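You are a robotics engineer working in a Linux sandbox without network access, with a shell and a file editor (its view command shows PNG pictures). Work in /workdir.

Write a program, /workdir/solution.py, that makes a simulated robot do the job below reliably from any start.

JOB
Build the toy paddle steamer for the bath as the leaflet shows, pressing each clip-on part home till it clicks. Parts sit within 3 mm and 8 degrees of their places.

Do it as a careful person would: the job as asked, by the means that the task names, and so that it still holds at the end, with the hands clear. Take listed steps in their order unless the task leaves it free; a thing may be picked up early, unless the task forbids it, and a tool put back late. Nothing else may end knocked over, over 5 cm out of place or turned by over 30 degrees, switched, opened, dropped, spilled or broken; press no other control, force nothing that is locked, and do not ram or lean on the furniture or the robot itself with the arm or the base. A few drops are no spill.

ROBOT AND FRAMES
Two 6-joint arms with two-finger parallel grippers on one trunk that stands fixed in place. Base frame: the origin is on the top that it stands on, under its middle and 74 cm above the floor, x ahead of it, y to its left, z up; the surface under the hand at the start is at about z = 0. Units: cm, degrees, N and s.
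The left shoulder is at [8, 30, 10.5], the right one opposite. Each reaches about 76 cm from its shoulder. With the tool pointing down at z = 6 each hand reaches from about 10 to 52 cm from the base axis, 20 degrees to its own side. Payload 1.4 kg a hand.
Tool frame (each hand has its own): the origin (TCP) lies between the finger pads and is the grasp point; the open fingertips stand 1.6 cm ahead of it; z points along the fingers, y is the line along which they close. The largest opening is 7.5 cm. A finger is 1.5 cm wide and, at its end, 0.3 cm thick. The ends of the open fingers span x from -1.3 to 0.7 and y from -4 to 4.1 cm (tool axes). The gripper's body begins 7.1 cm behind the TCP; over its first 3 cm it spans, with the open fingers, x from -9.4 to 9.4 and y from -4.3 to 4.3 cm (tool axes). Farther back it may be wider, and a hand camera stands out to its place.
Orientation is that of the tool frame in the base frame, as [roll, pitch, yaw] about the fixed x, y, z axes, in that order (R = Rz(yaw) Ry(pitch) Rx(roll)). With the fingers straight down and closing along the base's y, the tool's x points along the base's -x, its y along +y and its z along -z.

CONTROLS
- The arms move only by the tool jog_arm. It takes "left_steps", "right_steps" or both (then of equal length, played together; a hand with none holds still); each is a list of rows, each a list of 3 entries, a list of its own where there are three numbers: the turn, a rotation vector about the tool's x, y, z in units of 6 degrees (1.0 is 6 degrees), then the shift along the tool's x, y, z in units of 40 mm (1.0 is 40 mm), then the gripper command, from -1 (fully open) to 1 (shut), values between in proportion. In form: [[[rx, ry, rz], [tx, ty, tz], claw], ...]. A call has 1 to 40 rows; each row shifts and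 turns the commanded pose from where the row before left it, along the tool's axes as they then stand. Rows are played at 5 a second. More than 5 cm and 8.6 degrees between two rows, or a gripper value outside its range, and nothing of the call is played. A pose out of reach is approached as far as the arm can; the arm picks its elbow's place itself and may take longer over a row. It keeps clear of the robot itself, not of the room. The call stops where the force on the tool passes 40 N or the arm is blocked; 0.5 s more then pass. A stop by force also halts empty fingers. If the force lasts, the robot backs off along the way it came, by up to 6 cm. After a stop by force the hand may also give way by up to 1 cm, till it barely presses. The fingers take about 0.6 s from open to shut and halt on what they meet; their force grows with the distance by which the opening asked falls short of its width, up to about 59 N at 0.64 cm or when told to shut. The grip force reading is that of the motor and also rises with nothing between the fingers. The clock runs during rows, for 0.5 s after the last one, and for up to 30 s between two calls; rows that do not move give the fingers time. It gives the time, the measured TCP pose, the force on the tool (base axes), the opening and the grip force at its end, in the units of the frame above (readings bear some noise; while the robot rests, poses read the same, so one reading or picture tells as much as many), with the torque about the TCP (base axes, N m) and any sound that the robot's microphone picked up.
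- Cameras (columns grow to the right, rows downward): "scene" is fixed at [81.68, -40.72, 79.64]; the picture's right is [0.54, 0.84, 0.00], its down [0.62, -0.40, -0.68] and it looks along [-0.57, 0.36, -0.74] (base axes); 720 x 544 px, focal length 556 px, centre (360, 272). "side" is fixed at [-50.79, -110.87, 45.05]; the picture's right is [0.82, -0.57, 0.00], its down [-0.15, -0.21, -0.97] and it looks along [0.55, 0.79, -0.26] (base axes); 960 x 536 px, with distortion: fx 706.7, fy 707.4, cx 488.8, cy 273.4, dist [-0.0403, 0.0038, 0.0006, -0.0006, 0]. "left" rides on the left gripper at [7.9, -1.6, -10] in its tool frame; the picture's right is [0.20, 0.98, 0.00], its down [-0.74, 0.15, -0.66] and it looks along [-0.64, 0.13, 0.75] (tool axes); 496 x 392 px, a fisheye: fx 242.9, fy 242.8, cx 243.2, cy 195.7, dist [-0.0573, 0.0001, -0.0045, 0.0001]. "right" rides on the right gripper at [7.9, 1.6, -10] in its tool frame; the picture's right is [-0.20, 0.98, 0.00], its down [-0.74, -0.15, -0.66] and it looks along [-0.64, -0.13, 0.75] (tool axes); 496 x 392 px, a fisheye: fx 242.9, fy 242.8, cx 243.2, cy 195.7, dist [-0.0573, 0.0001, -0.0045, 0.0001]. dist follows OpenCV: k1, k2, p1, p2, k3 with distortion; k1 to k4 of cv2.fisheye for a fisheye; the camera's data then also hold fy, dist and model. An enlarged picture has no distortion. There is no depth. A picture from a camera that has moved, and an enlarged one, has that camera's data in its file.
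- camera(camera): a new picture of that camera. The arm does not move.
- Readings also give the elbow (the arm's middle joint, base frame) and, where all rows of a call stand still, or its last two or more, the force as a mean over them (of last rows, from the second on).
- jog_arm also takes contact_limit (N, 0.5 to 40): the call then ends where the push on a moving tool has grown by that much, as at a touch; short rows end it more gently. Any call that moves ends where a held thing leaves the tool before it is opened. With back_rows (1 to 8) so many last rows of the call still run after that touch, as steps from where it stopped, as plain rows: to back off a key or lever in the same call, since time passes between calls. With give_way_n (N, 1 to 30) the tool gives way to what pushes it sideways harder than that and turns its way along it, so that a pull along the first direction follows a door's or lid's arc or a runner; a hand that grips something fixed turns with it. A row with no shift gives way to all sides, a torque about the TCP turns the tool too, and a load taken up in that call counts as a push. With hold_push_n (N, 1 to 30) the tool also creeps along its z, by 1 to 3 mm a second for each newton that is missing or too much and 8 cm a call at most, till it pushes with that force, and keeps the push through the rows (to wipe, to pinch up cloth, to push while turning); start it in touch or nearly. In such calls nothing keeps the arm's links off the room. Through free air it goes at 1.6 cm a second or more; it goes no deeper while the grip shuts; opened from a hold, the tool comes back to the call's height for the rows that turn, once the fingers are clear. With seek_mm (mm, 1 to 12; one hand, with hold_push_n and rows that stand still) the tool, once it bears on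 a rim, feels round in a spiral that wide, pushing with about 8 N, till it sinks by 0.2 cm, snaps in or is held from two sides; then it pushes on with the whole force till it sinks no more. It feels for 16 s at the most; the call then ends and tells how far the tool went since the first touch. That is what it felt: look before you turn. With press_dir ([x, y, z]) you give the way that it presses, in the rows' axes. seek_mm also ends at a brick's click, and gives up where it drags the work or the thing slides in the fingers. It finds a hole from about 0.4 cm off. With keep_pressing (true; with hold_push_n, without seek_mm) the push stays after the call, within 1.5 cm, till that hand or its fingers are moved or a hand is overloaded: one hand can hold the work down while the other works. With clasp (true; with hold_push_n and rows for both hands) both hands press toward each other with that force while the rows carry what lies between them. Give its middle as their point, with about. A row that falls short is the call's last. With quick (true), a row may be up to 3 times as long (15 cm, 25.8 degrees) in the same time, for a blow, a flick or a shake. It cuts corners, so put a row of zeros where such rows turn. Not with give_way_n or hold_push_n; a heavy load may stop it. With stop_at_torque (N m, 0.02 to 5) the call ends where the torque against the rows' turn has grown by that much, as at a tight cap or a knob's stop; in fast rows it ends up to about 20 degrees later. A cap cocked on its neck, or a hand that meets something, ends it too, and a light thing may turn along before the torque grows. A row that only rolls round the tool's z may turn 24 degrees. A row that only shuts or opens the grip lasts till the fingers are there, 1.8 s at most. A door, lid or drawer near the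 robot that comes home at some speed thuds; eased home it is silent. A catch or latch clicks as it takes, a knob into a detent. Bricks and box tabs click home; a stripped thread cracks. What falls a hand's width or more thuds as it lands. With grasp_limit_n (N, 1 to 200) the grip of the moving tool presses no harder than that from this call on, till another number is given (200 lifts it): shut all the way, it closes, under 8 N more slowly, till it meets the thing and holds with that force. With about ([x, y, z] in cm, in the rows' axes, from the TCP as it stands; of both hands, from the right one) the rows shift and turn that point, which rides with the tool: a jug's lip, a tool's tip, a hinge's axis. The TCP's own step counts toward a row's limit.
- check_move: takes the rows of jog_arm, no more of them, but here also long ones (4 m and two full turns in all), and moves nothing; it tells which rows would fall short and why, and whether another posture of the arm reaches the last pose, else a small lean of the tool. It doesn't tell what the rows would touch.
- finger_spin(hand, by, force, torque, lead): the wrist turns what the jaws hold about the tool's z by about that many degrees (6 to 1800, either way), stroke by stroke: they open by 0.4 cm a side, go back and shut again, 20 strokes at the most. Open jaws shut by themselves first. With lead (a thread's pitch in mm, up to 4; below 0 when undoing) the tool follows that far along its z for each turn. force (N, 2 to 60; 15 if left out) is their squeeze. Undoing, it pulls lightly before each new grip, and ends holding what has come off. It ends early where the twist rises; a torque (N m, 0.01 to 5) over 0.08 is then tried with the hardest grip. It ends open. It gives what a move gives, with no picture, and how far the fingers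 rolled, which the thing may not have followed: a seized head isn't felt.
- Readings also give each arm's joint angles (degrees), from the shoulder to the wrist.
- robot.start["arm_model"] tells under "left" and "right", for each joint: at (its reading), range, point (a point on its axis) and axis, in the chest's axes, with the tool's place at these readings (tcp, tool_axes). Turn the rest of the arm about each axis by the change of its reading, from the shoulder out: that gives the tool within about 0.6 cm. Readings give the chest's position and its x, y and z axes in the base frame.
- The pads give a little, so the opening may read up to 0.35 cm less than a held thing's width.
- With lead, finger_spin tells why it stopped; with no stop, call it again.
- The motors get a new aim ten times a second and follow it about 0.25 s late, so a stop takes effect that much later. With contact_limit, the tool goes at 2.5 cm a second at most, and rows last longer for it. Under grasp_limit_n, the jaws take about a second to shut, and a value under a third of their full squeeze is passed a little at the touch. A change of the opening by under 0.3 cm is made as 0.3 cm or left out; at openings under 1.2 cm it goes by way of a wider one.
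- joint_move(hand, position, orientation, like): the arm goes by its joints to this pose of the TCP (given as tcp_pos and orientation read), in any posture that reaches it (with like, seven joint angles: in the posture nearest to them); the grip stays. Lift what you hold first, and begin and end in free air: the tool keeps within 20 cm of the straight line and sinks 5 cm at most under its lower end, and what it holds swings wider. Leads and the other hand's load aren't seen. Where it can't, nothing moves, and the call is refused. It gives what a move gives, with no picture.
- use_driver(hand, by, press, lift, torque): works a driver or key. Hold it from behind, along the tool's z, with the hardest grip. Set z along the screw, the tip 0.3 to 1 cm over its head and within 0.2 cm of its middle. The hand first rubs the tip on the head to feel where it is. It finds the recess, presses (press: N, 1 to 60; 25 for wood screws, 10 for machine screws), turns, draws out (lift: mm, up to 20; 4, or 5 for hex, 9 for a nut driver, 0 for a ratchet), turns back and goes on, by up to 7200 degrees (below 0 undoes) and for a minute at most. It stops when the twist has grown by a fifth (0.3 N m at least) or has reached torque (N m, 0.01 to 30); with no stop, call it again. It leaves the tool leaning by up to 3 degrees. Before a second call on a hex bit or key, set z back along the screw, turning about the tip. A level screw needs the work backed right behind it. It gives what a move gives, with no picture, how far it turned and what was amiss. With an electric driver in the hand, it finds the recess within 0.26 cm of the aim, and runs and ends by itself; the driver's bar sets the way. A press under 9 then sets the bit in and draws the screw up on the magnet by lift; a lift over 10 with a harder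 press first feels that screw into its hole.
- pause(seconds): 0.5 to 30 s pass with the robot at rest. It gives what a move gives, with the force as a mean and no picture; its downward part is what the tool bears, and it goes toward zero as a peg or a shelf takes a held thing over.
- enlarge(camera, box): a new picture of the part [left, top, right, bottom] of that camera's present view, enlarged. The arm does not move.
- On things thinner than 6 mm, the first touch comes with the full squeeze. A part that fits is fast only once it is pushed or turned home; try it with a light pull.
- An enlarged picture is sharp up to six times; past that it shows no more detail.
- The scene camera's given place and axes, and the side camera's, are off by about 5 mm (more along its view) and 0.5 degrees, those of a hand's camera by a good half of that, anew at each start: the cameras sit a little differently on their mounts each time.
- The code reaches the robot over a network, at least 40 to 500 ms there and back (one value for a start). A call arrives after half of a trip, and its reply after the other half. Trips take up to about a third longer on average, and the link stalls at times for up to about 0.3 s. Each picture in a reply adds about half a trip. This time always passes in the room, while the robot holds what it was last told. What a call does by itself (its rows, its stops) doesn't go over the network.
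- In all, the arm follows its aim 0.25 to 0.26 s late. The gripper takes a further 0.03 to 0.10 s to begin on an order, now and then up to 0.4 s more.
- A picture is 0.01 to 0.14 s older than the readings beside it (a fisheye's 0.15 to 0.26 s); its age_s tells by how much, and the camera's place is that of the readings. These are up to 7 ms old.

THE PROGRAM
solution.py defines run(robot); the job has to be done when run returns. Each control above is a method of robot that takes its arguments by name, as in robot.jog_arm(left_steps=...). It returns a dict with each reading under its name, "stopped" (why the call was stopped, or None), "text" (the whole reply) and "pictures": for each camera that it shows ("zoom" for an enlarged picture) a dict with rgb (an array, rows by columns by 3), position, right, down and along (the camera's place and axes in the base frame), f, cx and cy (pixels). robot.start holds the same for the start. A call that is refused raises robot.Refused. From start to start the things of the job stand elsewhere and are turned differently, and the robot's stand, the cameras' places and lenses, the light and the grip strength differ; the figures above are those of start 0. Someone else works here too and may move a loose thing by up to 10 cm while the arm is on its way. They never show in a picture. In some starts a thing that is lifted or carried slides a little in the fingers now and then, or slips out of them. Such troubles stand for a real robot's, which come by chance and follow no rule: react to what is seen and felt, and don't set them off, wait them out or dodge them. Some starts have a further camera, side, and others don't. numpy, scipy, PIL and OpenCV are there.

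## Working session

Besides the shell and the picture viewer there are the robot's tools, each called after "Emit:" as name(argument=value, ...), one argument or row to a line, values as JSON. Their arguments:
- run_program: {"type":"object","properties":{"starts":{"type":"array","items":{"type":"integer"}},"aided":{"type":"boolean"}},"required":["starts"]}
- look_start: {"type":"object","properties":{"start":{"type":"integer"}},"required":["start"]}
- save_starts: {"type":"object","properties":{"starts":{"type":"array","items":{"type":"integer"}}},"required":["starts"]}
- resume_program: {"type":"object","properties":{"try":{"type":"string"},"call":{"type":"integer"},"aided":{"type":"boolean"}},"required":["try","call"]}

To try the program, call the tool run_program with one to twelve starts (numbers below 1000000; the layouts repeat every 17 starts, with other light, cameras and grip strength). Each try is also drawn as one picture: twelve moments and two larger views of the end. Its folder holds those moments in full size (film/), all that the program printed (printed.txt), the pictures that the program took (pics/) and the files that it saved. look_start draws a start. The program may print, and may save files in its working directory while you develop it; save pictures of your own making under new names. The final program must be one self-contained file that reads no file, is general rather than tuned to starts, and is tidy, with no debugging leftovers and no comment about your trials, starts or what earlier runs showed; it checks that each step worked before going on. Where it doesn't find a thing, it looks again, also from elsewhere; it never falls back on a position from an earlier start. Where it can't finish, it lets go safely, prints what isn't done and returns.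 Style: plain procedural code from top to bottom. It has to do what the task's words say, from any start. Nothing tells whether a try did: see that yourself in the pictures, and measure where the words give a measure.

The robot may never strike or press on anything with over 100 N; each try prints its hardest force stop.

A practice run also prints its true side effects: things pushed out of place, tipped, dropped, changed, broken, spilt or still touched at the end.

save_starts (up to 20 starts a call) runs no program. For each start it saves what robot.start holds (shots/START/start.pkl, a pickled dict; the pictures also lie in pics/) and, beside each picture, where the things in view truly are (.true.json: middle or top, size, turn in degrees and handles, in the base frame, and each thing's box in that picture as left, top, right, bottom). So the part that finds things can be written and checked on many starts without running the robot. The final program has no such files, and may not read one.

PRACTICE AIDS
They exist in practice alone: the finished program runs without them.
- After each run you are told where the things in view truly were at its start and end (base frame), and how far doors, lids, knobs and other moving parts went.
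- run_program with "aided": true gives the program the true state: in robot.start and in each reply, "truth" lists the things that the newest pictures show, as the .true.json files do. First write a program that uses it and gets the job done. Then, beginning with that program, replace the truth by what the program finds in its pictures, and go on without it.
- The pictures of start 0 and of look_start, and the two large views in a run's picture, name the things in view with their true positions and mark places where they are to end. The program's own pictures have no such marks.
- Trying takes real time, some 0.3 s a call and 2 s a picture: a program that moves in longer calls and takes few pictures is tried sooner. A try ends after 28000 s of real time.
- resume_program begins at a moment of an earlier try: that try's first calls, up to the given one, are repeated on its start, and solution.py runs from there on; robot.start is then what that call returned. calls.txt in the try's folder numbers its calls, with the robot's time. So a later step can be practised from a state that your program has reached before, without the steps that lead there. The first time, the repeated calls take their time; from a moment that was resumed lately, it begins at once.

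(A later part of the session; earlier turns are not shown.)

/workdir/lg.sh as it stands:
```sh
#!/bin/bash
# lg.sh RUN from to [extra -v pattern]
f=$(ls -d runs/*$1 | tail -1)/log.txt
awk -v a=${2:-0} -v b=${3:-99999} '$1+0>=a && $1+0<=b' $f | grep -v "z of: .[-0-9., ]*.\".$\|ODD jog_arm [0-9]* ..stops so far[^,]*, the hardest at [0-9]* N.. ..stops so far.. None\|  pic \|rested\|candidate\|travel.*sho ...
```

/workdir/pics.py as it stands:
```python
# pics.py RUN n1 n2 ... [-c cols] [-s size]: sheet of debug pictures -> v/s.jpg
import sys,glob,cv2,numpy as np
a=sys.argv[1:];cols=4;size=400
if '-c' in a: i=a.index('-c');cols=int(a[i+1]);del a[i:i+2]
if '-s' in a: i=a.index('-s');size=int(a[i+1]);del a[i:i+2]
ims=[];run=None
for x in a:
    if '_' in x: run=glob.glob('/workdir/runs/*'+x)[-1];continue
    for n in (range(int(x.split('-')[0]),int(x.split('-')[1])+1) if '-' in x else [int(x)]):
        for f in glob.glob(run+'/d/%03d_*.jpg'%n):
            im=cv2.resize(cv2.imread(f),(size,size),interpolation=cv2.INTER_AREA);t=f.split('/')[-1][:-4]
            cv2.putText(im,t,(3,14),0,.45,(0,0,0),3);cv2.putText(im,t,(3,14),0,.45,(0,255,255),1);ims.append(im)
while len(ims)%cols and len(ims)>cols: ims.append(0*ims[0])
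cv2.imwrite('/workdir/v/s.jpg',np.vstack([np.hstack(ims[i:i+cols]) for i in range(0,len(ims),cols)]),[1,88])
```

View /workdir/v/s.jpg

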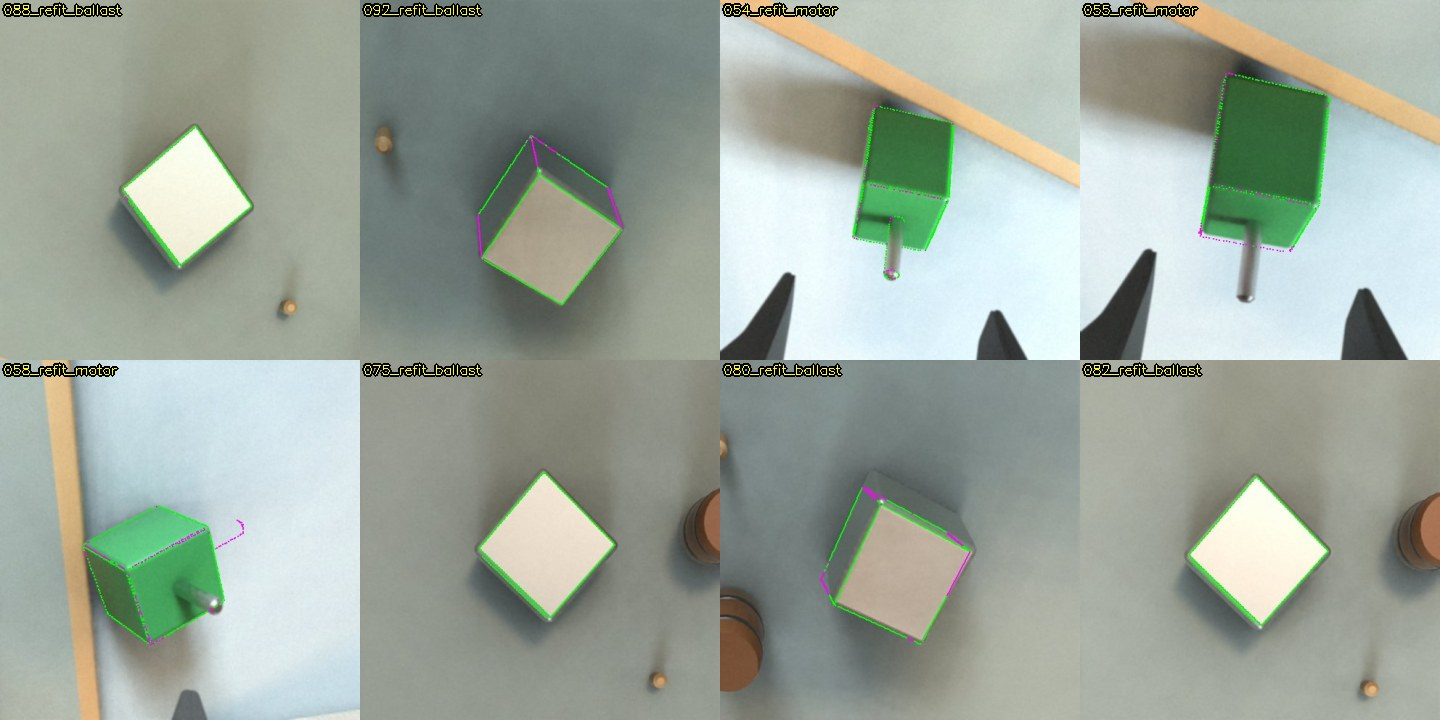

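```bash
cd /workdir && W=150 ./lg.sh 029_start8 689 735 'locate\|allowed' | head -50; echo; W=150 ./lg.sh 029_start8 290 345 'locate\|allowed\|down \|settled' | head -36
```

```text
 689.7 #618 refit mast support 0.82 n 469 [0.13 -0.9 -0. ] [-0.11 -0. 0.17]
 689.7 #618 IS ON? mast 0.83 free 0.82 colour 0.79 [0.12 -0.78 0. ] [-0.02 0.01 0.12] True True
 689.7 #618 RESULT mast True fast True 1 0
 689.7 #618 saved w05.pkl call 618
 689.7 #618 STEP 5 lantern rss ['193040', '174120']
 689.7 #618 plan lantern take 1.63 (best 1.02) put 5.62 total 7.25 (seat best 1.28) h 0 g 0 110 1 end 0 19 [40.28 5.12 5.26] 1.00
 701.3 #623 refit barrel support 0.79 n 750 [0.23 -0.23 0. ] [0.04 0.07 0.13]
 701.3 #624 refit lantern support 0.73 n 412 [-1.98 -6.78 -0.59] [0.18 0.06 -0.56]
 701.3 #624 off [-0.51 -0.16 2.13] gap 0.01 spare 2.2 True
 704.5 #626 refit lantern support 0.69 n 357 [-2.19 -7.55 -0.98] [-0.06 -0.09 0.13]
 704.5 #626 off [-0.26 -0.1 -0.05] gap 0.28 spare 2.2 True
 707.2 #628 refit lantern support 0.71 n 399 [-2.17 -7.51 -1.15] [0.03 -0.03 -0.07]
 707.2 #628 off [0.21 -0.01 -0.13] gap 0.55 spare 2.2 True
 710.2 #630 down 0.29 [0.02 0. 0.24] [0.5 -0.8 1.9]
 711.2 #631 down 0.00 [0.04 0.01 0.02] [-1. 1.7 1.2]
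 711.2 #631 at grasp [0.04 0.01 0.02] [-1. 1.7 1.2]
 713.6 #633 closed gap 0.00 width 1.70 41.40 [4.7 -1. 9.1]
 716.1 #636 refit lantern support 0.75 n 411 [-0.43 -1.95 -1. ] [0.02 0.1 -0.54]
 716.1 #636 plan lantern take 3.56 (best 1.09) put 5.03 total 8.59 (seat best 1.28) h 0 g 0 115 1 end 0 19 [40.28 5.12 5.26] 1.00
 720.1 #640 refit lantern support 0.72 n 421 [-1.09 -3.49 -0.03] [0.18 0.1 -0.44]
 720.1 #640 off [-0.21 -0.2 1.92] gap -0.01 spare 2.2 True
 723.1 #642 refit lantern support 0.67 n 433 [-1.36 -4.58 -0.21] [0.04 -0.03 0.09]
 723.1 #642 off [-0.12 -0.19 -0.15] gap 0.22 spare 2.2 True
 726.1 #644 down 0.32 [0.39 -0.18 0.16] [-3.9 1.6 0.1]
 726.9 #645 down 0.00 [0.28 -0.13 -0.05] [-0.6 0.1 0.9]
 726.9 #645 at grasp [0.28 -0.13 -0.05] [-0.6 0.1 0.9]
 729.3 #647 closed gap 1.32 width 1.70 54.50 [4.3 -0.9 6. ]
 729.3 #648 ODD jog_arm 648 ["left joints allow a turn about the tool's z of: [120.0, -120.0]", 'stopped in row 2 (left hand): the held thing left the
 731.0 #649 DROPPED lantern
 731.0 #649 LOST lantern
 731.0 #649 FIND lantern [31.18 26.9 3.85]

 291.0 #225 align [0.19 -0.4 0.1 ] [0.05 0.05 -0.05] [5.6 -6.1 0.1] [-0.01 -0.75 0.45 -0.99 0.43 -0.24]
 298.7 #233 refit shaft support 0.45 n 323 [-0.12 -0.72 -0.01] [0.15 0.08 -0.01]
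 298.7 #234 boat support 0.79 [-0.05 0. 0.09] [-0.14 -0.15 -0.14]
 298.7 #234 touch [0.4 -0.52 0.19] [0.11 0.31 -0.12] entry 1.10 aim [0. 0. 0.] [2.3 -3.4 6.7]
 301.5 #235 press 8.00 [-0.1 0.1 -0.37] [-4.8 6.3 0.6] low -0.13
 302.5 #236 press 10.00 [-0.08 0.18 -0.44] [-0.4 0.4 8.2] low -0.13
 304.1 #238 refit shaft support 0.42 n 319 [-0.17 0.17 0.05] [0.05 0.06 -0.03]
 304.1 #239 boat support 0.80 [-0.03 -0.13 0.28] [-0.1 -0.25 -0.15]
 304.1 #239 pressed False True
 307.9 #243 refit shaft support 0.78 n 369 [11.41 -0.11 0.82] [0.07 -0.59 -0.31]
 307.9 #243 IS ON? shaft 0.48 free 0.78 colour 0.80 [12.22 0.24 4.62] [-0. -0.2 -0.26] False False
 307.9 #243 plan shaft take 0.72 (best 0.69) put 1.18 total 1.90 (seat best 1.18) h 1 g 0 170 0 end 0 1 [40.64 -5.27 3.95] 1.00
 322.0 #248 refit shaft support 0.67 n 366 [2.38 0.3 0.25] [-0.06 0.67 0.3 ]
 322.0 #248 off [-0.54 -0.4 2.16] gap 0.60 spare 2.2 True
 325.6 #250 refit shaft support 0.79 n 375 [-0.3 2.84 -0.35] [-0.19 0.05 0.31]
 325.6 #250 off [-0.02 0.05 -0.16] gap 0.97 spare 2.2 True
 330.8 #254 at grasp [-0. -0.06 0. ] [0.8 1.4 1.8]
 333.0 #256 closed gap 1.59 width 1.70 59.30 [-3. -1. 0.3]
 334.0 #258 refit shaft support 0.77 n 327 [-0.24 0.03 0.03] [0.05 0.06 -0.01]
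 334.0 #258 grip off plan [0.23 0.18 -0.07] [-0.04 0.06 0.04]
 334.0 #258 suited turn 0.01 gap 0.30 free 18.6
 335.8 #261 refit shaft support 0.77 n 326 [0.03 -0.02 0.19] [0.01 -0. -0.03]
 335.8 #261 suited turn 0.01 gap 0.30 free 17.4
 338.9 #263 align [-0.28 0.11 0. ] [-0.08 0.06 0.58] [0.5 0.3 1.6] [-0.28 -0.06 0.42 -0.69 0.52 -0.64]
 341.7 #265 align [-0.13 0.18 -0.1 ] [-0. -0.04 -0.09] [2.7 2. 1.5] [-0.3 -0.15 0.45 -0.72 0.53 -0.69]
```

```bash
cd /workdir && pn(){ grep -A1 "#$2 .*refit" runs/$1/log.txt | grep " pic " | awk '{print $5}' | head -1; }; R=029_start8; python pics.py $R $(for n in 624 626 628 636 642 243 233 238; do pn $R $n; done) -c 4 -s 360; sed -n '/^def lantern_shape/,/^def knob/p;/^def knob_shape/,/^def cab/p' p/20_shapes.py; sed -n 1,108p p/10_mesh.py
```

```text
def lantern_shape():
    return [lathe([(0, 1.4), (0.32, 1.4), (0.32, 0), (0.685, 0), (0.685, 2.08), (0.785, 2.08), (0.785, 3.2),
                   (0.89, 3.2), (0.18, 3.9), (0, 3.9)], ["black"] * 4 + ["cream"] * 2 + ["black"] * 3)]


def barrel_shape():
    half = [(0, 0), (0.765, 0), (0.835, 0.31), (0.855, 0.6), (0.855, 0.795)]
    return [lathe(half + [(r, 2.6 - z) for r, z in half[::-1]],
                  ["brown"] * 3 + ["black", "brown", "black"] + ["brown"] * 3)]


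def knob_shape():
def knob_shape():
    neck, top, corner = 1.38, 2.8, 0.42
    blade = [(i * (1.4 - corner + corner * np.cos(a)), z + j * corner * (np.sin(a) - 1))
             for i in (1, -1) for z, j in ((neck, -1), (top, 1)) for a in np.radians(np.arange(0, 91, 18))]
    return [lathe([(0, 1.2), (0.36, 1.2), (0.36, 0), (0.6, 0), (0.6, neck), (0, neck)], "yellow"),
            slab(blade, -0.275, 0.275, "yellow")]


def cabin_shape():
# ---------------------------------------------------------------- meshes

COLOURS = ("none", "blue", "green", "steel", "white", "red", "tan", "black", "cream", "brown", "yellow", "teal",
           "orange", "purple", "glass", "wood", "mat", "hand")


def lathe(profile, colours, n=28):
    """A solid of revolution; the profile (radius, height) runs up its outside."""
    a = np.arange(n) * 2 * np.pi / n
    colours = [colours] * len(profile) if isinstance(colours, str) else colours
    V, rings, F, C = [], [], [], []
    for k, (r, z) in enumerate(profile):
        if k and profile[k] == profile[0]:
            rings.append(rings[0])
        elif r == 0:
            rings.append([len(V)] * n)
            V.append((0, 0, z))
        else:
            rings.append(list(range(len(V), len(V) + n)))
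            V.extend(zip(1.004 * r * np.cos(a), 1.004 * r * np.sin(a), [z] * n))
    for low, high, colour in zip(rings, rings[1:], colours):
        for i in range(n):
            for f in ((low[i - 1], low[i], high[i]), (low[i - 1], high[i], high[i - 1])):
                if len(set(f)) == 3:
                    F.append(f)
                    C.append(COLOURS.index(colour))
    return np.array(V, float), np.array(F), np.array(C)


def convex(points, colour):
    V = np.array(points, float)
    hull = ConvexHull(V)
    F = hull.simplices.copy()
    flipped = (np.cross(V[F[:, 1]] - V[F[:, 0]], V[F[:, 2]] - V[F[:, 0]]) * hull.equations[:, :3]).sum(1) < 0
    F[flipped] = F[flipped, ::-1]
    return V, F, np.full(len(F), COLOURS.index(colour))


def prism(outline, z0, z1, colour):
    return convex([(x, y, z) for z in (z0, z1) for x, y in outline], colour)


def slab(outline, y0, y1, colour):
    return convex([(x, y, z) for y in (y0, y1) for x, z in outline], colour)


def box(x0, x1, y0, y1, z0, z1, colour, bevel=0):
    arcs = unit([(u, v, 5 - u - v) for u in range(6) for v in range(6 - u)]) if bevel else np.ones((1, 3))
    corners = [(x + i * bevel * u, y + j * bevel * v, z + k * bevel * w)
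               for x, i in ((x0, 1), (x1, -1)) for y, j in ((y0, 1), (y1, -1)) for z, k in ((z0, 1), (z1, -1))
               for u, v, w in 1 - arcs]
    return convex(corners, colour)


def pin(x, y, r, z0, z1, colour, chamfer=0.08):
    return put(lathe([(0, z0), (r, z0), (r, z1 - chamfer), (r - chamfer, z1), (0, z1)], colour, 20), shift(x, y, 0))


def patch(outline, colour):
    """A flat mark that faces up; its outline runs counter-clockwise."""
    n = len(outline)
    return (np.array([(x, y, 0.003) for x, y in outline]), np.array([(0, i, i + 1) for i in range(1, n - 1)]),
            np.full(n - 2, COLOURS.index(colour)))


def spot(r, colour):
    return patch([(r * np.cos(a), r * np.sin(a)) for a in np.arange(20) * np.pi / 10], colour)


def oblong(w, h, colour):
    return patch([(-w / 2, -h / 2), (w / 2, -h / 2), (w / 2, h / 2), (-w / 2, h / 2)], colour)


def put(solid, T):
    return apply(T, solid[0]), solid[1], solid[2]


def twice(*solids):
    """The solids and their copies turned half round z."""
    return [put(s, pose(rz(a))) for s in solids for a in (0, 180)]


def mirrored(*solids):
    """The solids and their mirror images across y = 0."""
    return list(solids) + [(V * [1, -1, 1], F[:, ::-1], C) for V, F, C in solids]


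def mesh(solids):
    """Joins solids and lists their edges, each with the faces on its two sides."""
    starts = np.cumsum([0] + [len(s[0]) for s in solids])
    V = np.vstack([s[0] for s in solids])
    F = np.vstack([s[1] + k for s, k in zip(solids, starts)])
    C = np.concatenate([s[2] for s in solids])
    cross = np.cross(V[F[:, 1]] - V[F[:, 0]], V[F[:, 2]] - V[F[:, 0]])
    N = unit(cross)
    sides = {}
    for k, (a, b, c) in enumerate(F.tolist()):
        for edge in ((a, b), (b, c), (c, a)):
            sides.setdefault((min(edge), max(edge)), []).append(k)
    E, EF = np.array(list(sides)), np.array([(f[0], f[-1]) for f in sides.values()])
    bend = (N[EF[:, 0]] * N[EF[:, 1]]).sum(1)
    sharp = (bend < 0.94) | (C[EF[:, 0]] != C[EF[:, 1]]) | (EF[:, 0] == EF[:, 1])
    keep = sharp | (bend < 0.9999)
    middle = (V.min(0) + V.max(0)) / 2
    return dict(V=V, F=F, C=C, N=N, area=norm(cross) / 2, E=E[keep], EF=EF[keep], sharp=sharp[keep],
                middle=middle, radius=norm(V - middle).max())
```

View /workdir/v/s.jpg

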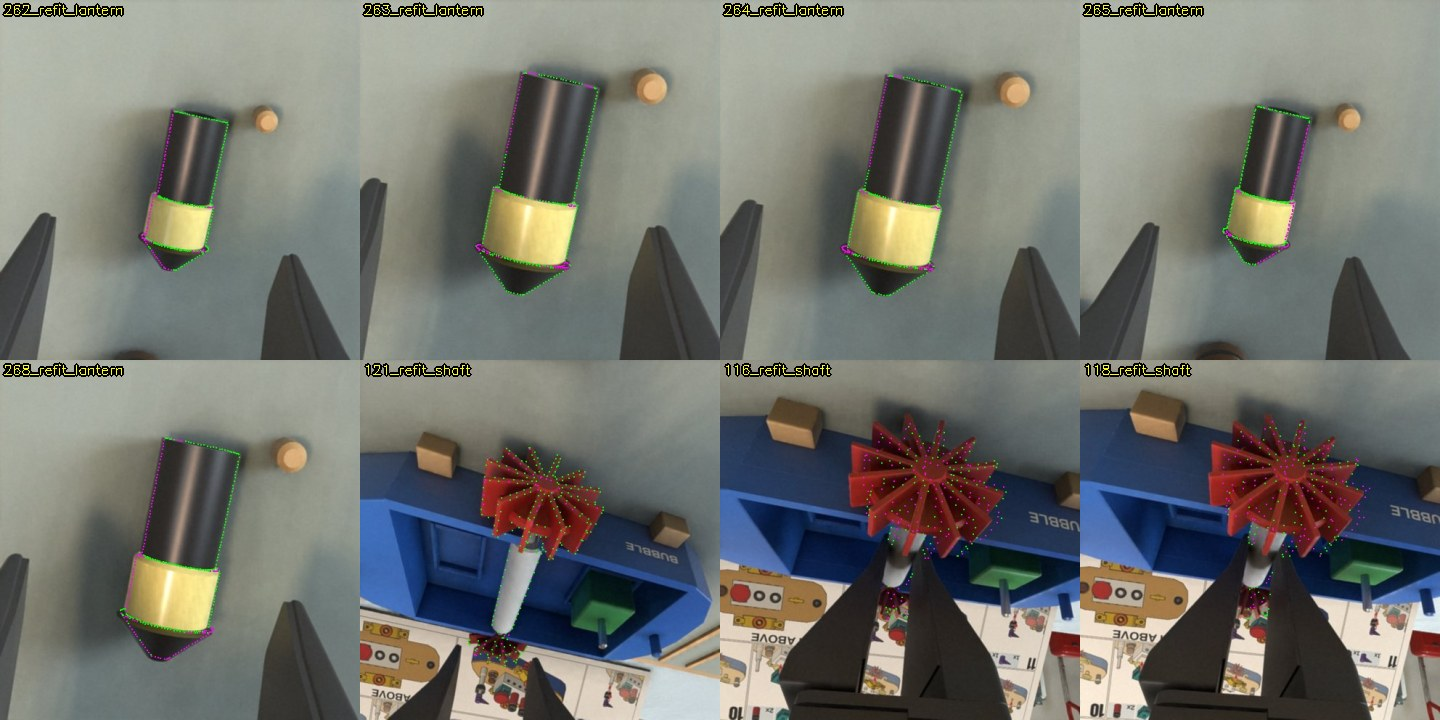

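```bash
cd /workdir && for r in runs/029_start* runs/025_start*; do echo $r $(grep " mount " $r/log.txt | sed 's/.*mount//' | tr -s ' '); grep " errors " $r/log.txt | sed 's/.*errors//' | tr -s ' '; done; grep "grip off plan" runs/029_start8/log.txt | cut -c1-110 | head -20; python pics.py 029_start8 1 $(grep -A1 "mount right" runs/029_start8/log.txt | grep pic | awk '{print $5}') 029_start9 1 -c 3 -s 496
```

```text
runs/029_start1 left 0.74 [ 0.38 0.05 -0.56] right 0.74 [ 0.37 0.34 -0.21]
 [-1.64 -0.13 -0.04 -1.19 1.32 -0.74 0.5 -0.44 -0.09] [-0.67 0.58 -0.16] [-0.21 -0.01 -0.04] [-0.35 -0.04 0.58]
 [-1.17 0.13 0.54 -1.83 -0.38 0.18 -0.31 -0.53 -0.08] [-2.16 0.77 -0.01] [ 0.02 0.12 -0.02] [-0.35 -0.33 0.23]
runs/029_start3 left 0.68 [ 0.11 -0.08 0.23] right 0.69 [ 0. -0.22 0.52]
 [-1.64 0.31 -0.24 -1.78 1.52 -0.83 0.35 -0.47 -0.1 ] [-0.99 0.89 -0.1 ] [-0.02 -0.05 -0.01] [-0.09 0.07 -0.22]
 [-1.11 -0.22 0.39 -0.22 -2.07 0.12 -0.29 -0.12 -0.07] [-1.64 1.34 -0.13] [ 0.03 -0.28 0.01] [ 0.02 0.22 -0.5 ]
runs/029_start6 left 0.75 [-0.15 0.1 -0.1 ] right 0.76 [-0.18 0.16 0.02]
 [ 3.86 -0.03 0.8 2.96 -0.86 5.02 0.91 -0.51 0.26] [ 0.89 -4.24 -0.35] [-0.3 0.29 -0. ] [ 0.18 -0.07 0.13]
 [ 2.09 0.28 -0.29 0.07 -1.32 -0.9 -0.65 -0.12 0.12] [ 2.29 -2.75 -0.04] [-0.24 0.4 0.02] [ 0.2 -0.17 -0.01]
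runs/029_start8 left 0.53 [-0.35 0.08 0.23] right 0.75 [0.2 0.13 0.15]
 [ 1.71 2.12 -1.16 -4.4 -0.47 2.73 0.45 -0.45 0.11] [-4.12 0.81 -0.46] [-0.21 0.55 -0.48] [ 0.31 0.06 -0.21]
 [ 1.37 0.07 0.1 -2.4 -0.14 0.2 -0.65 -0.52 0.09] [-2.26 1.08 0.05] [-0.13 0.34 -0.01] [-0.19 -0.12 -0.14]
runs/029_start9 left 0.69 [ 0.16 0.13 -0.09] right 0.73 [0.02 0.33 0. ]
 [-2.54 0.89 -0.55 -0.67 0.66 -2.66 0.25 -0.62 -0.15] [ 0.73 1.76 -0.11] [ 0.02 -0.06 -0.09] [-0.13 -0.12 0.11]
 [-3.13 0.04 0.28 1.42 -0.81 2.08 -0.14 -0.21 -0.2 ] [-1.2 2.34 -0.12] [0.06 0.25 0.06] [-0.01 -0.33 0.01]
runs/025_start1 left 0.74 [ 0.38 0.05 -0.56] right 0.48 [0.02 0.09 0.31]
 [-1.51 0.13 -0.44 -0.9 0.95 -0.7 0.62 -0.73 -0.06] [-0.59 0.7 -0.23] [-0.23 -0.04 -0.07] [-0.33 -0.03 0.59]
 [-1.09 1.12 -0.41 -2.11 -0.22 -0.03 -0.48 -0.41 -0.05] [-2.05 0.6 -0.29] [0.06 0.19 0.27] [-0.04 -0.16 -0.26]
runs/025_start10 left 0.73 [-0.19 0.28 0.43] right 0.72 [ 0.01 -0.01 0.11]
 [ 1.05 0.81 -0.41 -0.5 -1.33 0.3 0.49 -0.73 0.12] [-0.33 0.5 -0.08] [ 0.29 -0.2 0.03] [ 0.28 -0.29 -0.41]
 [-0.2 0.03 1.1 2.2 1.53 -2.77 -0.51 -1.11 0.02] [ 1.87 0.78 -0.4 ] [-0.09 0.29 -0.08] [-0.03 0.01 -0.11]
runs/025_start4 left 0.73 [ 0.07 0.22 -0.28] right 0.66 [-0.1 -0.08 -0.12]
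 [ 0.92 0.58 -0.78 0.33 -0.05 1.17 0.67 -0.71 0.09] [-0.58 -0.78 -0.28] [0.06 0.05 0.06] [ 0.01 -0.23 0.33]
 [ 1.77 -0.06 0.25 1.91 -0.25 0.62 -0.73 -0.48 0.09] [ 1.68 -1.2 -0.37] [-0.22 0.02 -0.03] [0.13 0.09 0.17]
runs/025_start7 left 0.67 [ 0.21 -0.01 -0.06] right 0.66 [-0.2 0.21 0.5 ]
 [ 0.93 1.28 -0.73 -2.11 -2.89 -1.17 0.61 -0.82 0.1 ] [-0.72 2.5 -0.04] [ 0.08 0.03 -0.03] [-0.14 0.01 0.12]
 [-0.33 0.05 -0.06 0.98 1.85 2.37 -0.91 -0.52 -0.02] [ 0.78 1.59 -0.3 ] [-0.33 -0.04 -0.01] [ 0.26 -0.19 -0.45]
runs/025_start9 left 0.70 [ 0.15 0.13 -0.09] right 0.73 [ 0.02 0.33 -0.01]
 [-2.39 0.8 -0.66 -0.52 0.65 -2.67 0.24 -0.69 -0.14] [ 0.59 1.67 -0.21] [ 0. 0.02 -0.1 ] [-0.09 -0.12 0.14]
 [-2.65 0.22 0.58 1.07 -0.4 2.22 -0.45 -0.76 -0.2 ] [-1.03 1.88 -0.12] [-0.17 0.31 0.1 ] [-0.03 -0.34 0.01]
 116.1 #101 c19 grip off plan [-0.18  3.95 -2.25] [ 0.14 -0.39 -0.09]
 155.2 #129 c21 grip off plan [-0.18  1.12  0.08] [-0.14  0.04 -0.02]
 278.7 #216 c39 grip off plan [-0.   -0.09 -0.  ] [-0.11  0.   -0.09]
 334.0 #258 c42 grip off plan [ 0.23  0.18 -0.07] [-0.04  0.06  0.04]
 370.5 #296 c45 grip off plan [ 0.23  0.24 -0.28] [0.03 0.05 0.08]
 405.9 #333 c47 grip off plan [ 0.5   0.62 -0.  ] [ 0.04  0.03 -0.  ]
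 442.1 #371 c50 grip off plan [ 0.62  0.14 -0.19] [ 0.12  0.03 -0.01]
 483.7 #413 c52 grip off plan [0.26 0.24 0.1 ] [0.02 0.02 0.04]
 523.8 #454 c55 grip off plan [ 1.34  0.4  -0.1 ] [0.17 0.03 0.04]
 563.5 #496 c58 grip off plan [ 0.2   0.44 -0.33] [0.21 0.02 0.1 ]
 602.5 #538 c60 grip off plan [-0.1   0.06 -0.07] [ 0.13  0.01 -0.03]
 661.1 #592 c64 grip off plan [-0.71  0.02  0.19] [ 0.08 -0.01 -0.15]
1089.0 #854 c229 grip off plan [-2.73  3.32  2.26] [-0.07 -0.22  0.2 ]
1320.6 #1006 c298 grip off plan [ 0.44  4.45 -0.69] [ 0.09 -0.22 -0.28]
1438.6 #1081 c317 grip off plan [0.31 0.28 0.14] [ 0.03 -0.01 -0.15]
1489.2 #1125 c320 grip off plan [ 0.15 -0.25 -0.58] [-0.03 -0.02 -0.09]
1519.1 #1151 c322 grip off plan [ 0.21 -0.    0.15] [ 0.03 -0.01 -0.01]
```

View /workdir/v/s.jpg

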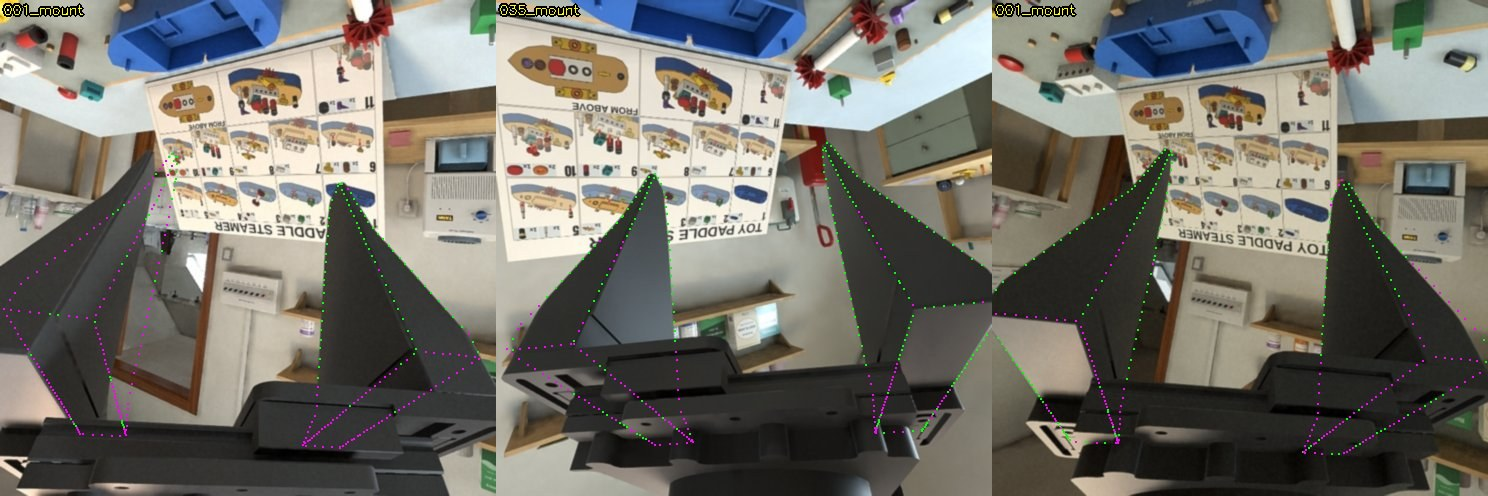

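```bash
cd /workdir && grep -h "IS ON? shaft" runs/029_start*/log.txt | tr -s ' ' | cut -c1-130; W=135 ./lg.sh 029_start6 312 440 'locate\|allowed\|down \|settled\|suited\|ODD\|boat support' | cut -d' ' -f3- | head -48
```

```text
 355.3 #254 c41 IS ON? shaft 0.75 free 0.75 colour 0.80 [ 3.82 -0.43 0.17] [ 0.16 -0.13 0.2 ] True False
 245.4 #221 c27 IS ON? shaft 0.29 free 0.00 colour 0.41 [ 1.44 0.94 -0.18] [ 0.01 0.03 -0.22] False False
 294.0 #262 c31 IS ON? shaft 0.77 free 0.77 colour 0.83 [ 1.7 -0.18 0.23] [ 0.04 -0.05 0.04] True False
 307.9 #243 c41 IS ON? shaft 0.48 free 0.78 colour 0.80 [12.22 0.24 4.62] [-0. -0.2 -0.26] False False
 355.1 #281 c44 IS ON? shaft 0.80 free 0.79 colour 0.83 [11.02 0.35 -0.21] [0.1 0.05 0.07] True False
 390.3 #318 c46 IS ON? shaft 0.80 free 0.78 colour 0.83 [11.14 0.4 -0.13] [0.14 0.04 0.08] True False
 427.0 #356 c49 IS ON? shaft 0.79 free 0.79 colour 0.86 [10.97 0.19 0.04] [0.09 0.05 0.06] True False
 468.3 #398 c51 IS ON? shaft 0.79 free 0.78 colour 0.86 [10.99 0.37 -0.11] [0.13 0.01 0.07] True False
 508.2 #439 c54 IS ON? shaft 0.79 free 0.79 colour 0.86 [11.05 0.35 -0.09] [0.13 0.05 0.06] True False
 548.8 #481 c57 IS ON? shaft 0.77 free 0.78 colour 0.82 [-7.48 -0.42 -0.1 ] [0.19 0.13 0.08] True False
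 587.4 #522 c59 IS ON? shaft 0.79 free 0.78 colour 0.80 [ 4.91 0.03 -0.05] [0.1 0.02 0.06] True False
 323.0 #236 c42 IS ON? shaft 0.80 free 0.81 colour 0.85 [-7.11 -0.08 0.21] [ 0.18 -0.09 0.04] True False
 380.5 #275 c45 IS ON? shaft 0.79 free 0.79 colour 0.82 [ 0.81 -0.15 0.34] [-0.03 -0.06 0.02] True False
#278 refit deck support 0.80 n 537 [-0.37 -0.11 -0.1 ] [-0.03 0.05 0.04]
#280 align [-1.07 0.04 -0.21] [-0.11 -0.36 0.08] [5.2 1.9 1.4] [-0.03 -0.02 -0.24 -0.06 0.99 -0.32]
#282 align [0.23 0.27 -0.35] [0.11 -0.07 0.09] [4.6 2. 1.5] [0.15 -0.01 -0.2 -0.17 0.81 -0.32]
#284 align [-0.21 0.32 -0.06] [-0.09 -0.02 -0.19] [5.7 3. 0.4] [0.11 -0.03 -0.36 -0.17 0.84 -0.4 ]
#288 refit deck support 0.80 n 537 [-0.38 0.08 -0.04] [-0.01 0.02 0.03]
#289 touch [-0.27 0.42 0. ] [0.21 0.11 1.57] entry 1.84 aim [0. 0. 0.] [3. 1.5 9.6]
#289 MISS deck 1 bias [-0.01 -0.09 -0.16]
#291 refit deck support 0.82 n 538 [0.12 -0.16 -0.01] [-0. 0. 0.]
#293 align [0.08 -0.13 0.23] [0.02 0.21 0.3 ] [1. 1.2 -0.4] [0.06 0.01 -0.08 -0.33 0.8 -0.33]
#295 align [0.01 -0. -0.1 ] [0.06 0.04 -0.03] [1.1 1.4 0.5] [0.03 -0.03 -0.04 -0.27 0.77 -0.39]
#297 align [0.02 0.04 0.02] [0.04 -0.07 -0.02] [2.1 2.1 0.9] [0.11 -0.03 -0.07 -0.25 0.76 -0.3 ]
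#300 refit deck support 0.82 n 541 [-0.12 0.08 0.03] [0. 0.02 0.02]
#301 touch [-0.14 0.93 0.08] [0.2 -0.13 1.48] entry 1.84 aim [-0.01 -0.09 -0.16] [3.8 2.3 6.5]
#302 SEEK [-0.07 0.17 -0.87] [-0.3 0.3 2.4] tool z [0. 0.23 -0.97]
#303 refit deck support 0.81 n 475 [-4.7 -0.6 0.18] [0.04 -0.05 0.02]
#304 sought [2.86 -1.44 0.55] [-0.23 0.35 1. ] [-0.3 0.3 2.4]
#305 press 8.00 [-0.14 -0.11 0.76] [-3.1 -3.9 7.5] low 0.00
#306 press 10.00 [-0.17 -0.16 0.72] [2.3 -0.5 13.9] low 0.00
#308 refit deck support 0.79 n 516 [2.33 0.16 0.12] [-0.01 0.05 0.05]
#309 pressed False False
#309 MISS deck 2 bias [-0.01 -0.09 -0.16]
#311 refit deck support 0.81 n 521 [0.22 0.16 -0.15] [-0.02 0. -0.01]
#313 align [-0.32 0.59 -0.24] [-0.26 0.13 -0.23] [3.2 1.9 1.5] [0.09 -0.01 -0.37 -0.21 0.76 -0.59]
#315 align [-0.85 0.2 -0.21] [0. -0.26 -0.04] [3.4 2.2 0.7] [0.11 -0.13 -0.11 -0.64 1.15 -0.66]
#317 align [-0.25 0.02 0.04] [-0. -0.07 -0.07] [2.9 1.7 0.4] [0.13 -0.18 -0.12 -0.69 1.26 -0.6 ]
#320 refit deck support 0.81 n 531 [-0.12 -0.02 -0.08] [-0.02 0.02 0.02]
#321 touch [-0.06 -0.85 -0.08] [-0.11 -0.07 1.9 ] entry 1.84 aim [-0.01 -0.09 -0.16] [3.4 1.1 7.9]
#322 SEEK [-0.17 0.24 -0.91] [-4.2 -2.5 -0.3] tool z [0. 0.24 -0.97]
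#323 refit deck support 0.80 n 470 [-3.6 -0.46 0.08] [0.03 -0.04 0.04]
#324 sought [2.73 -1.93 0.48] [-0.21 0.31 1.06] [-4.2 -2.5 -0.3]
#325 press 8.00 [-0.11 -0.19 0.74] [0. -3.3 9.3] low 0.00
#326 press 10.00 [-0.16 -0.2 0.71] [2.3 -3.2 12.5] low 0.00
#328 refit deck support 0.80 n 490 [2.81 0.18 0.08] [-0.01 0.04 0.04]
#329 pressed False False
#329 MISS deck 3 bias [-0.01 -0.09 -0.16]
#331 refit deck support 0.80 n 517 [0.13 0.12 -0.16] [-0.02 0.02 0. ]
#333 align [-0.92 0.76 -0.71] [-0.13 0.02 -0.17] [2.9 2.2 1. ] [0.06 -0.5 0.25 -1.23 1.61 -1.11]
#335 align [-0.98 0.13 -0.29] [-0.01 -0.1 -0.14] [3.4 1.2 2. ] [-0.05 -0.69 0.54 -1.66 2.17 -1.38]
#337 align [-0.39 0.01 -0.17] [0.11 -0.31 -0.05] [2.9 2. 1.5] [-0.08 -0.72 0.53 -1.71 2.63 -1.66]
#339 align [0.11 0.13 0.13] [-0.14 -0.05 -0.1 ] [3.7 0.9 0.4] [-0.09 -0.63 0.3 -1.63 2.6 -1.64]
#341 align [-0.11 -0.19 0.08] [0.09 -0.02 0.07] [2.4 1.7 1.4] [-0.14 -0.57 0.34 -1.61 2.77 -1.64]
#345 refit deck support 0.81 n 500 [-0.33 0.09 -0.01] [-0. 0.01 0.02]
#346 touch [0.67 2.09 0.23] [0.5 0.18 1.19] entry 1.84 aim [-0.01 -0.09 -0.16] [-0.1 1.7 6. ]
#347 press 8.00 [-0. -0.15 1.63] [1. 1.7 6.1] low -0.06
#348 press 10.00 [0.03 -0.2 1.57] [1.2 4.3 11.9] low -0.06
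#350 refit deck support 0.79 n 492 [-0.29 0.13 -0.06] [0.01 0.01 0.01]
#351 pressed False False
#351 MISS deck 4 bias [-0.01 -0.09 -0.16]
```

```bash
cd /workdir && grep -h "locate" runs/029_start*/log.txt | grep -v pic | awk '{s=$9; c=$NF; n++; if (s<0.48||c>80||$11<60) {f++; print}} END{print n,f}' | tr -s ' ' | cut -c1-140 | tail -32; for x in "6 731 800" "8 1473 1600" "9 841 990"; do set -- $x; echo == $1; W=170 ./lg.sh 029_start$1 $2 $3 | grep "plan\|suited\|closed\|PUT\|LOST\|NO PLAN" | cut -d' ' -f3- | head -14; done
```

```text
 426.1 #306 c44 locate right reach 0.40 support 0.68 n 31 [ 0.01 -0.03 0.09] [0.16 0.08 0.18] chi 5.0
 245.4 #220 c27 locate left reach 0.41 support 0.30 n 532 [ 0. -0.33 0.6 ] [-0.32 -0.02 0.32] chi 27.0
 307.9 #242 c41 locate left reach 0.42 support 0.40 n 542 [ 0.12 -0.02 0.27] [-0.1 0.23 -0.11] chi 6.6
 641.3 #575 c62 locate right reach 0.39 support 0.83 n 31 [-0.03 -0.02 0.01] [0.16 0.14 0.11] chi 4.5
 456.4 #325 c49 locate right reach 0.41 support 0.71 n 58 [ 0.13 -0.09 -0.09] [ 0.14 -0.02 0.1 ] chi 2.8
770 5
== 6
#616 plan guard take 1.50 (best 1.14) put 5.58 total 7.09 (seat best 1.92) h 1 g 2 120 2 end 0 55 [49.62 -8.34 5.26] 1.00
#616 plan guard take 1.22 (best 1.20) put 1.14 total 9.48 (seat best 1.92) h 1 g 2 95 2 end 110 190 [34.61 -33.3 2.05] 0.00
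#627 closed gap 0.00 width 0.88 43.30 [1.6 -0.3 -0.3]
#630 plan guard take 1.46 (best 0.93) put 5.56 total 7.02 (seat best 1.90) h 1 g 3 120 2 end 0 55 [49.62 -8.34 5.26] 1.00
#630 plan guard take 1.22 (best 1.20) put 1.14 total 9.50 (seat best 1.90) h 1 g 2 95 2 end 110 190 [34.61 -33.3 2.05] 0.00
#643 closed gap 0.76 width 0.88 43.40 [-3.1 1.8 0.5]
#645 grip off plan [4.58 9.88 6.17] [0.56 0.06 0.05]
#645 suited turn 0.22 gap -0.60 free 43.9
#645 PUT BACK guard 0.22
#648 suited turn 0.02 gap 0.30 free 39.8
#660 plan guard take 1.88 (best 1.21) put 2.19 total 7.27 (seat best 1.90) h 1 g 2 230 6 end 5 55 [30.1 -8.9 0.9] 1.00
#660 plan guard take 1.22 (best 1.20) put 1.14 total 9.53 (seat best 1.90) h 1 g 2 95 2 end 83 109 [34.61 -33.3 2.05] 0.00
== 8
plan guard take 0.77 (best 0.71) put 1.75 total 2.51 (seat best 1.75) h 1 g 0 190 0 end 0 1 [46.13 -5.08 5.26] 1.00
closed gap 2.25 width 2.30 57.90 [-0.2 -0.6 5.6]
grip off plan [0.15 -0.25 -0.58] [-0.03 -0.02 -0.09]
suited turn 0.01 gap -0.30 free 6.5
PUT BACK guard 0.35
suited turn 0.01 gap 0.23 free 32.3
plan guard take 0.81 (best 0.74) put 1.76 total 2.57 (seat best 1.76) h 1 g 0 190 0 end 0 1 [46.13 -5.08 5.26] 1.00
closed gap 2.25 width 2.30 58.10 [1.3 0.9 1.4]
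grip off plan [0.21 -0. 0.15] [0.03 -0.01 -0.01]
suited turn 0.00 gap 0.28 free 7.3
suited turn 0.00 gap 0.28 free 7.2
NO PLAN guard
NO PLAN guard
NO PLAN guard
== 9
#587 plan guard take 1.44 (best 1.35) put 3.28 total 4.72 (seat best 1.61) h 1 g 2 140 2 end 0 1 [47.49 -7.3 5.26] 1.00
#587 plan guard take 1.61 (best 1.61) put 1.61 total 10.03 (seat best 1.61) h 1 g 2 85 4 end 81 136 [30.61 -31.5 2.05] 0.00
#598 closed gap 0.00 width 0.88 43.60 [1.5 -0.5 0.9]
#601 LOST guard
#608 plan guard take 2.38 (best 2.38) put 1.20 total 6.42 (seat best 1.61) h 1 g 4 220 3 end 8 37 [28.1 -5.9 0.9] 1.00
#608 plan guard take 1.61 (best 1.61) put 1.61 total 10.03 (seat best 1.61) h 1 g 2 85 4 end 81 136 [30.61 -31.5 2.05] 0.00
#620 closed gap 0.81 width 0.88 12.90 [1.7 1.8 0.6]
#622 grip off plan [-0.71 -0.33 0.78] [-0.01 0.05 -0.09]
#622 suited turn 0.02 gap 0.30 free 25.2
#625 suited turn 0.02 gap 0.30 free 24.1
#636 plan guard take 0.77 (best 0.75) put 1.60 total 2.37 (seat best 1.60) h 1 g 0 185 0 end 0 1 [47.49 -7.3 5.26] 1.00
#636 plan guard take 1.61 (best 1.61) put 1.61 total 10.07 (seat best 1.60) h 1 g 2 85 4 end 54 109 [30.61 -31.5 2.05] 0.00
#647 closed gap 2.24 width 2.30 54.90 [-2.7 -3.1 -0.6]
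#649 grip off plan [0.7 0.02 -0.59] [-0.03 0.01 -0.13]
```

```bash
cd /workdir && cat > pn.sh <<'E'
#!/bin/bash
# pn.sh RUN from to pattern: picture numbers between two call numbers
awk -v a=$2 -v b=$3 '{n=substr($2,2)+0} n>=a && n<=b && $4=="pic"' runs/$1/log.txt | grep "$4" | awk '{printf "%s ", $5}'
E
chmod +x pn.sh; W=130 ./lg.sh 029_start6 731 772 'locate\|allowed\|ODD\|plan' | cut -d' ' -f3- | head -30; python pics.py 029_start6 $(./pn.sh 029_start6 620 646 guard) 029_start9 $(./pn.sh 029_start9 590 602 guard) -c 5 -s 300; sed -n '/^def guard_shape/,/^def wheel/p' p/20_shapes.py
```

```text
#616 refit cabin support 0.72 n 646 [0.31 -0.64 0.05] [0.04 0.03 -0.09]
#616 IS ON? cabin 0.72 free 0.72 colour 0.93 [0.25 -0.53 0.07] [0.06 0.03 -0.08] True True
#616 RESULT cabin True fast True 4 0
#616 saved w09.pkl call 616
#616 STEP 9 guard rss ['193544', '189888']
#620 refit guard support 0.84 n 367 [-0.22 0.69 -0.12] [0.06 0.04 0.19]
#620 off [-0.02 0.12 2.09] gap 0.43 spare 2.2 True
#622 refit guard support 0.83 n 364 [0.4 0.84 -0.13] [-0.07 -0.01 0.15]
#622 off [-0.23 -0.06 0.45] gap 0.40 spare 2.2 True
#624 down 0.35 [-0.05 0.07 0.25] [-0.2 0.2 0.5]
#625 down 0.00 [-0.12 0.05 -0.09] [0.9 -0.3 2. ]
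#625 at grasp [-0.12 0.05 -0.09] [0.9 -0.3 2. ]
#627 closed gap 0.00 width 0.88 43.30 [1.6 -0.3 -0.3]
#630 refit guard support 0.82 n 398 [0.57 0.5 -5.33] [-1.7 -0.69 0.19]
#634 refit guard support 0.84 n 379 [0.41 1.63 0.11] [0.14 0.09 0.26]
#634 off [0.06 -0.01 1.77] gap 0.25 spare 2.2 True
#636 refit guard support 0.84 n 371 [-1.47 -0.35 0.02] [-0.05 -0.08 0.15]
#636 off [-0.31 0.07 0.09] gap 0.40 spare 2.2 True
#638 refit guard support 0.84 n 377 [0.07 -0.06 -0.06] [-0.03 -0.02 -0.01]
#638 off [-0.1 -0.03 0.09] gap 0.40 spare 2.2 True
#640 down 0.44 [-0. -0.01 0.5 ] [0. 0.3 0.8]
#641 down 0.00 [0.01 -0.02 0.01] [-1.4 0.7 1.7]
#641 at grasp [0.01 -0.02 0.01] [-1.4 0.7 1.7]
#643 closed gap 0.76 width 0.88 43.40 [-3.1 1.8 0.5]
#645 refit guard support 0.83 n 268 [-7.97 9.08 -2.82] [-0.5 0.01 0.25]
#645 suited turn 0.22 gap -0.60 free 43.9
#645 PUT BACK guard 0.22
def guard_shape():
    arch = [(2.78, 0), (3.0, 0.17), (2.26, 1.16), (1.21, 1.81), (0, 2.04)]
    eye = lathe([(0.29, 0), (0.75, 0), (0.75, 0.78), (0.29, 0.78), (0.29, 0)], "yellow")
    return [slab(arch + [(-x, z) for x, z in arch[:-1]], -1.15, 1.15, "yellow"),
            put(oblong(5.3, 1.9, "none"), pose(rx(180))),
            lathe([(0.9, 1.6), (0.9, 2.08), (0, 2.08)], "yellow"), pin(0, 0, 0.44, 2.08, 2.98, "yellow")
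            ] + twice(put(eye, shift(3.9, 0, 0)), box(2.5, 3.4, -0.45, 0.45, 0, 0.57, "yellow"))


def wheelhouse_shape():
```

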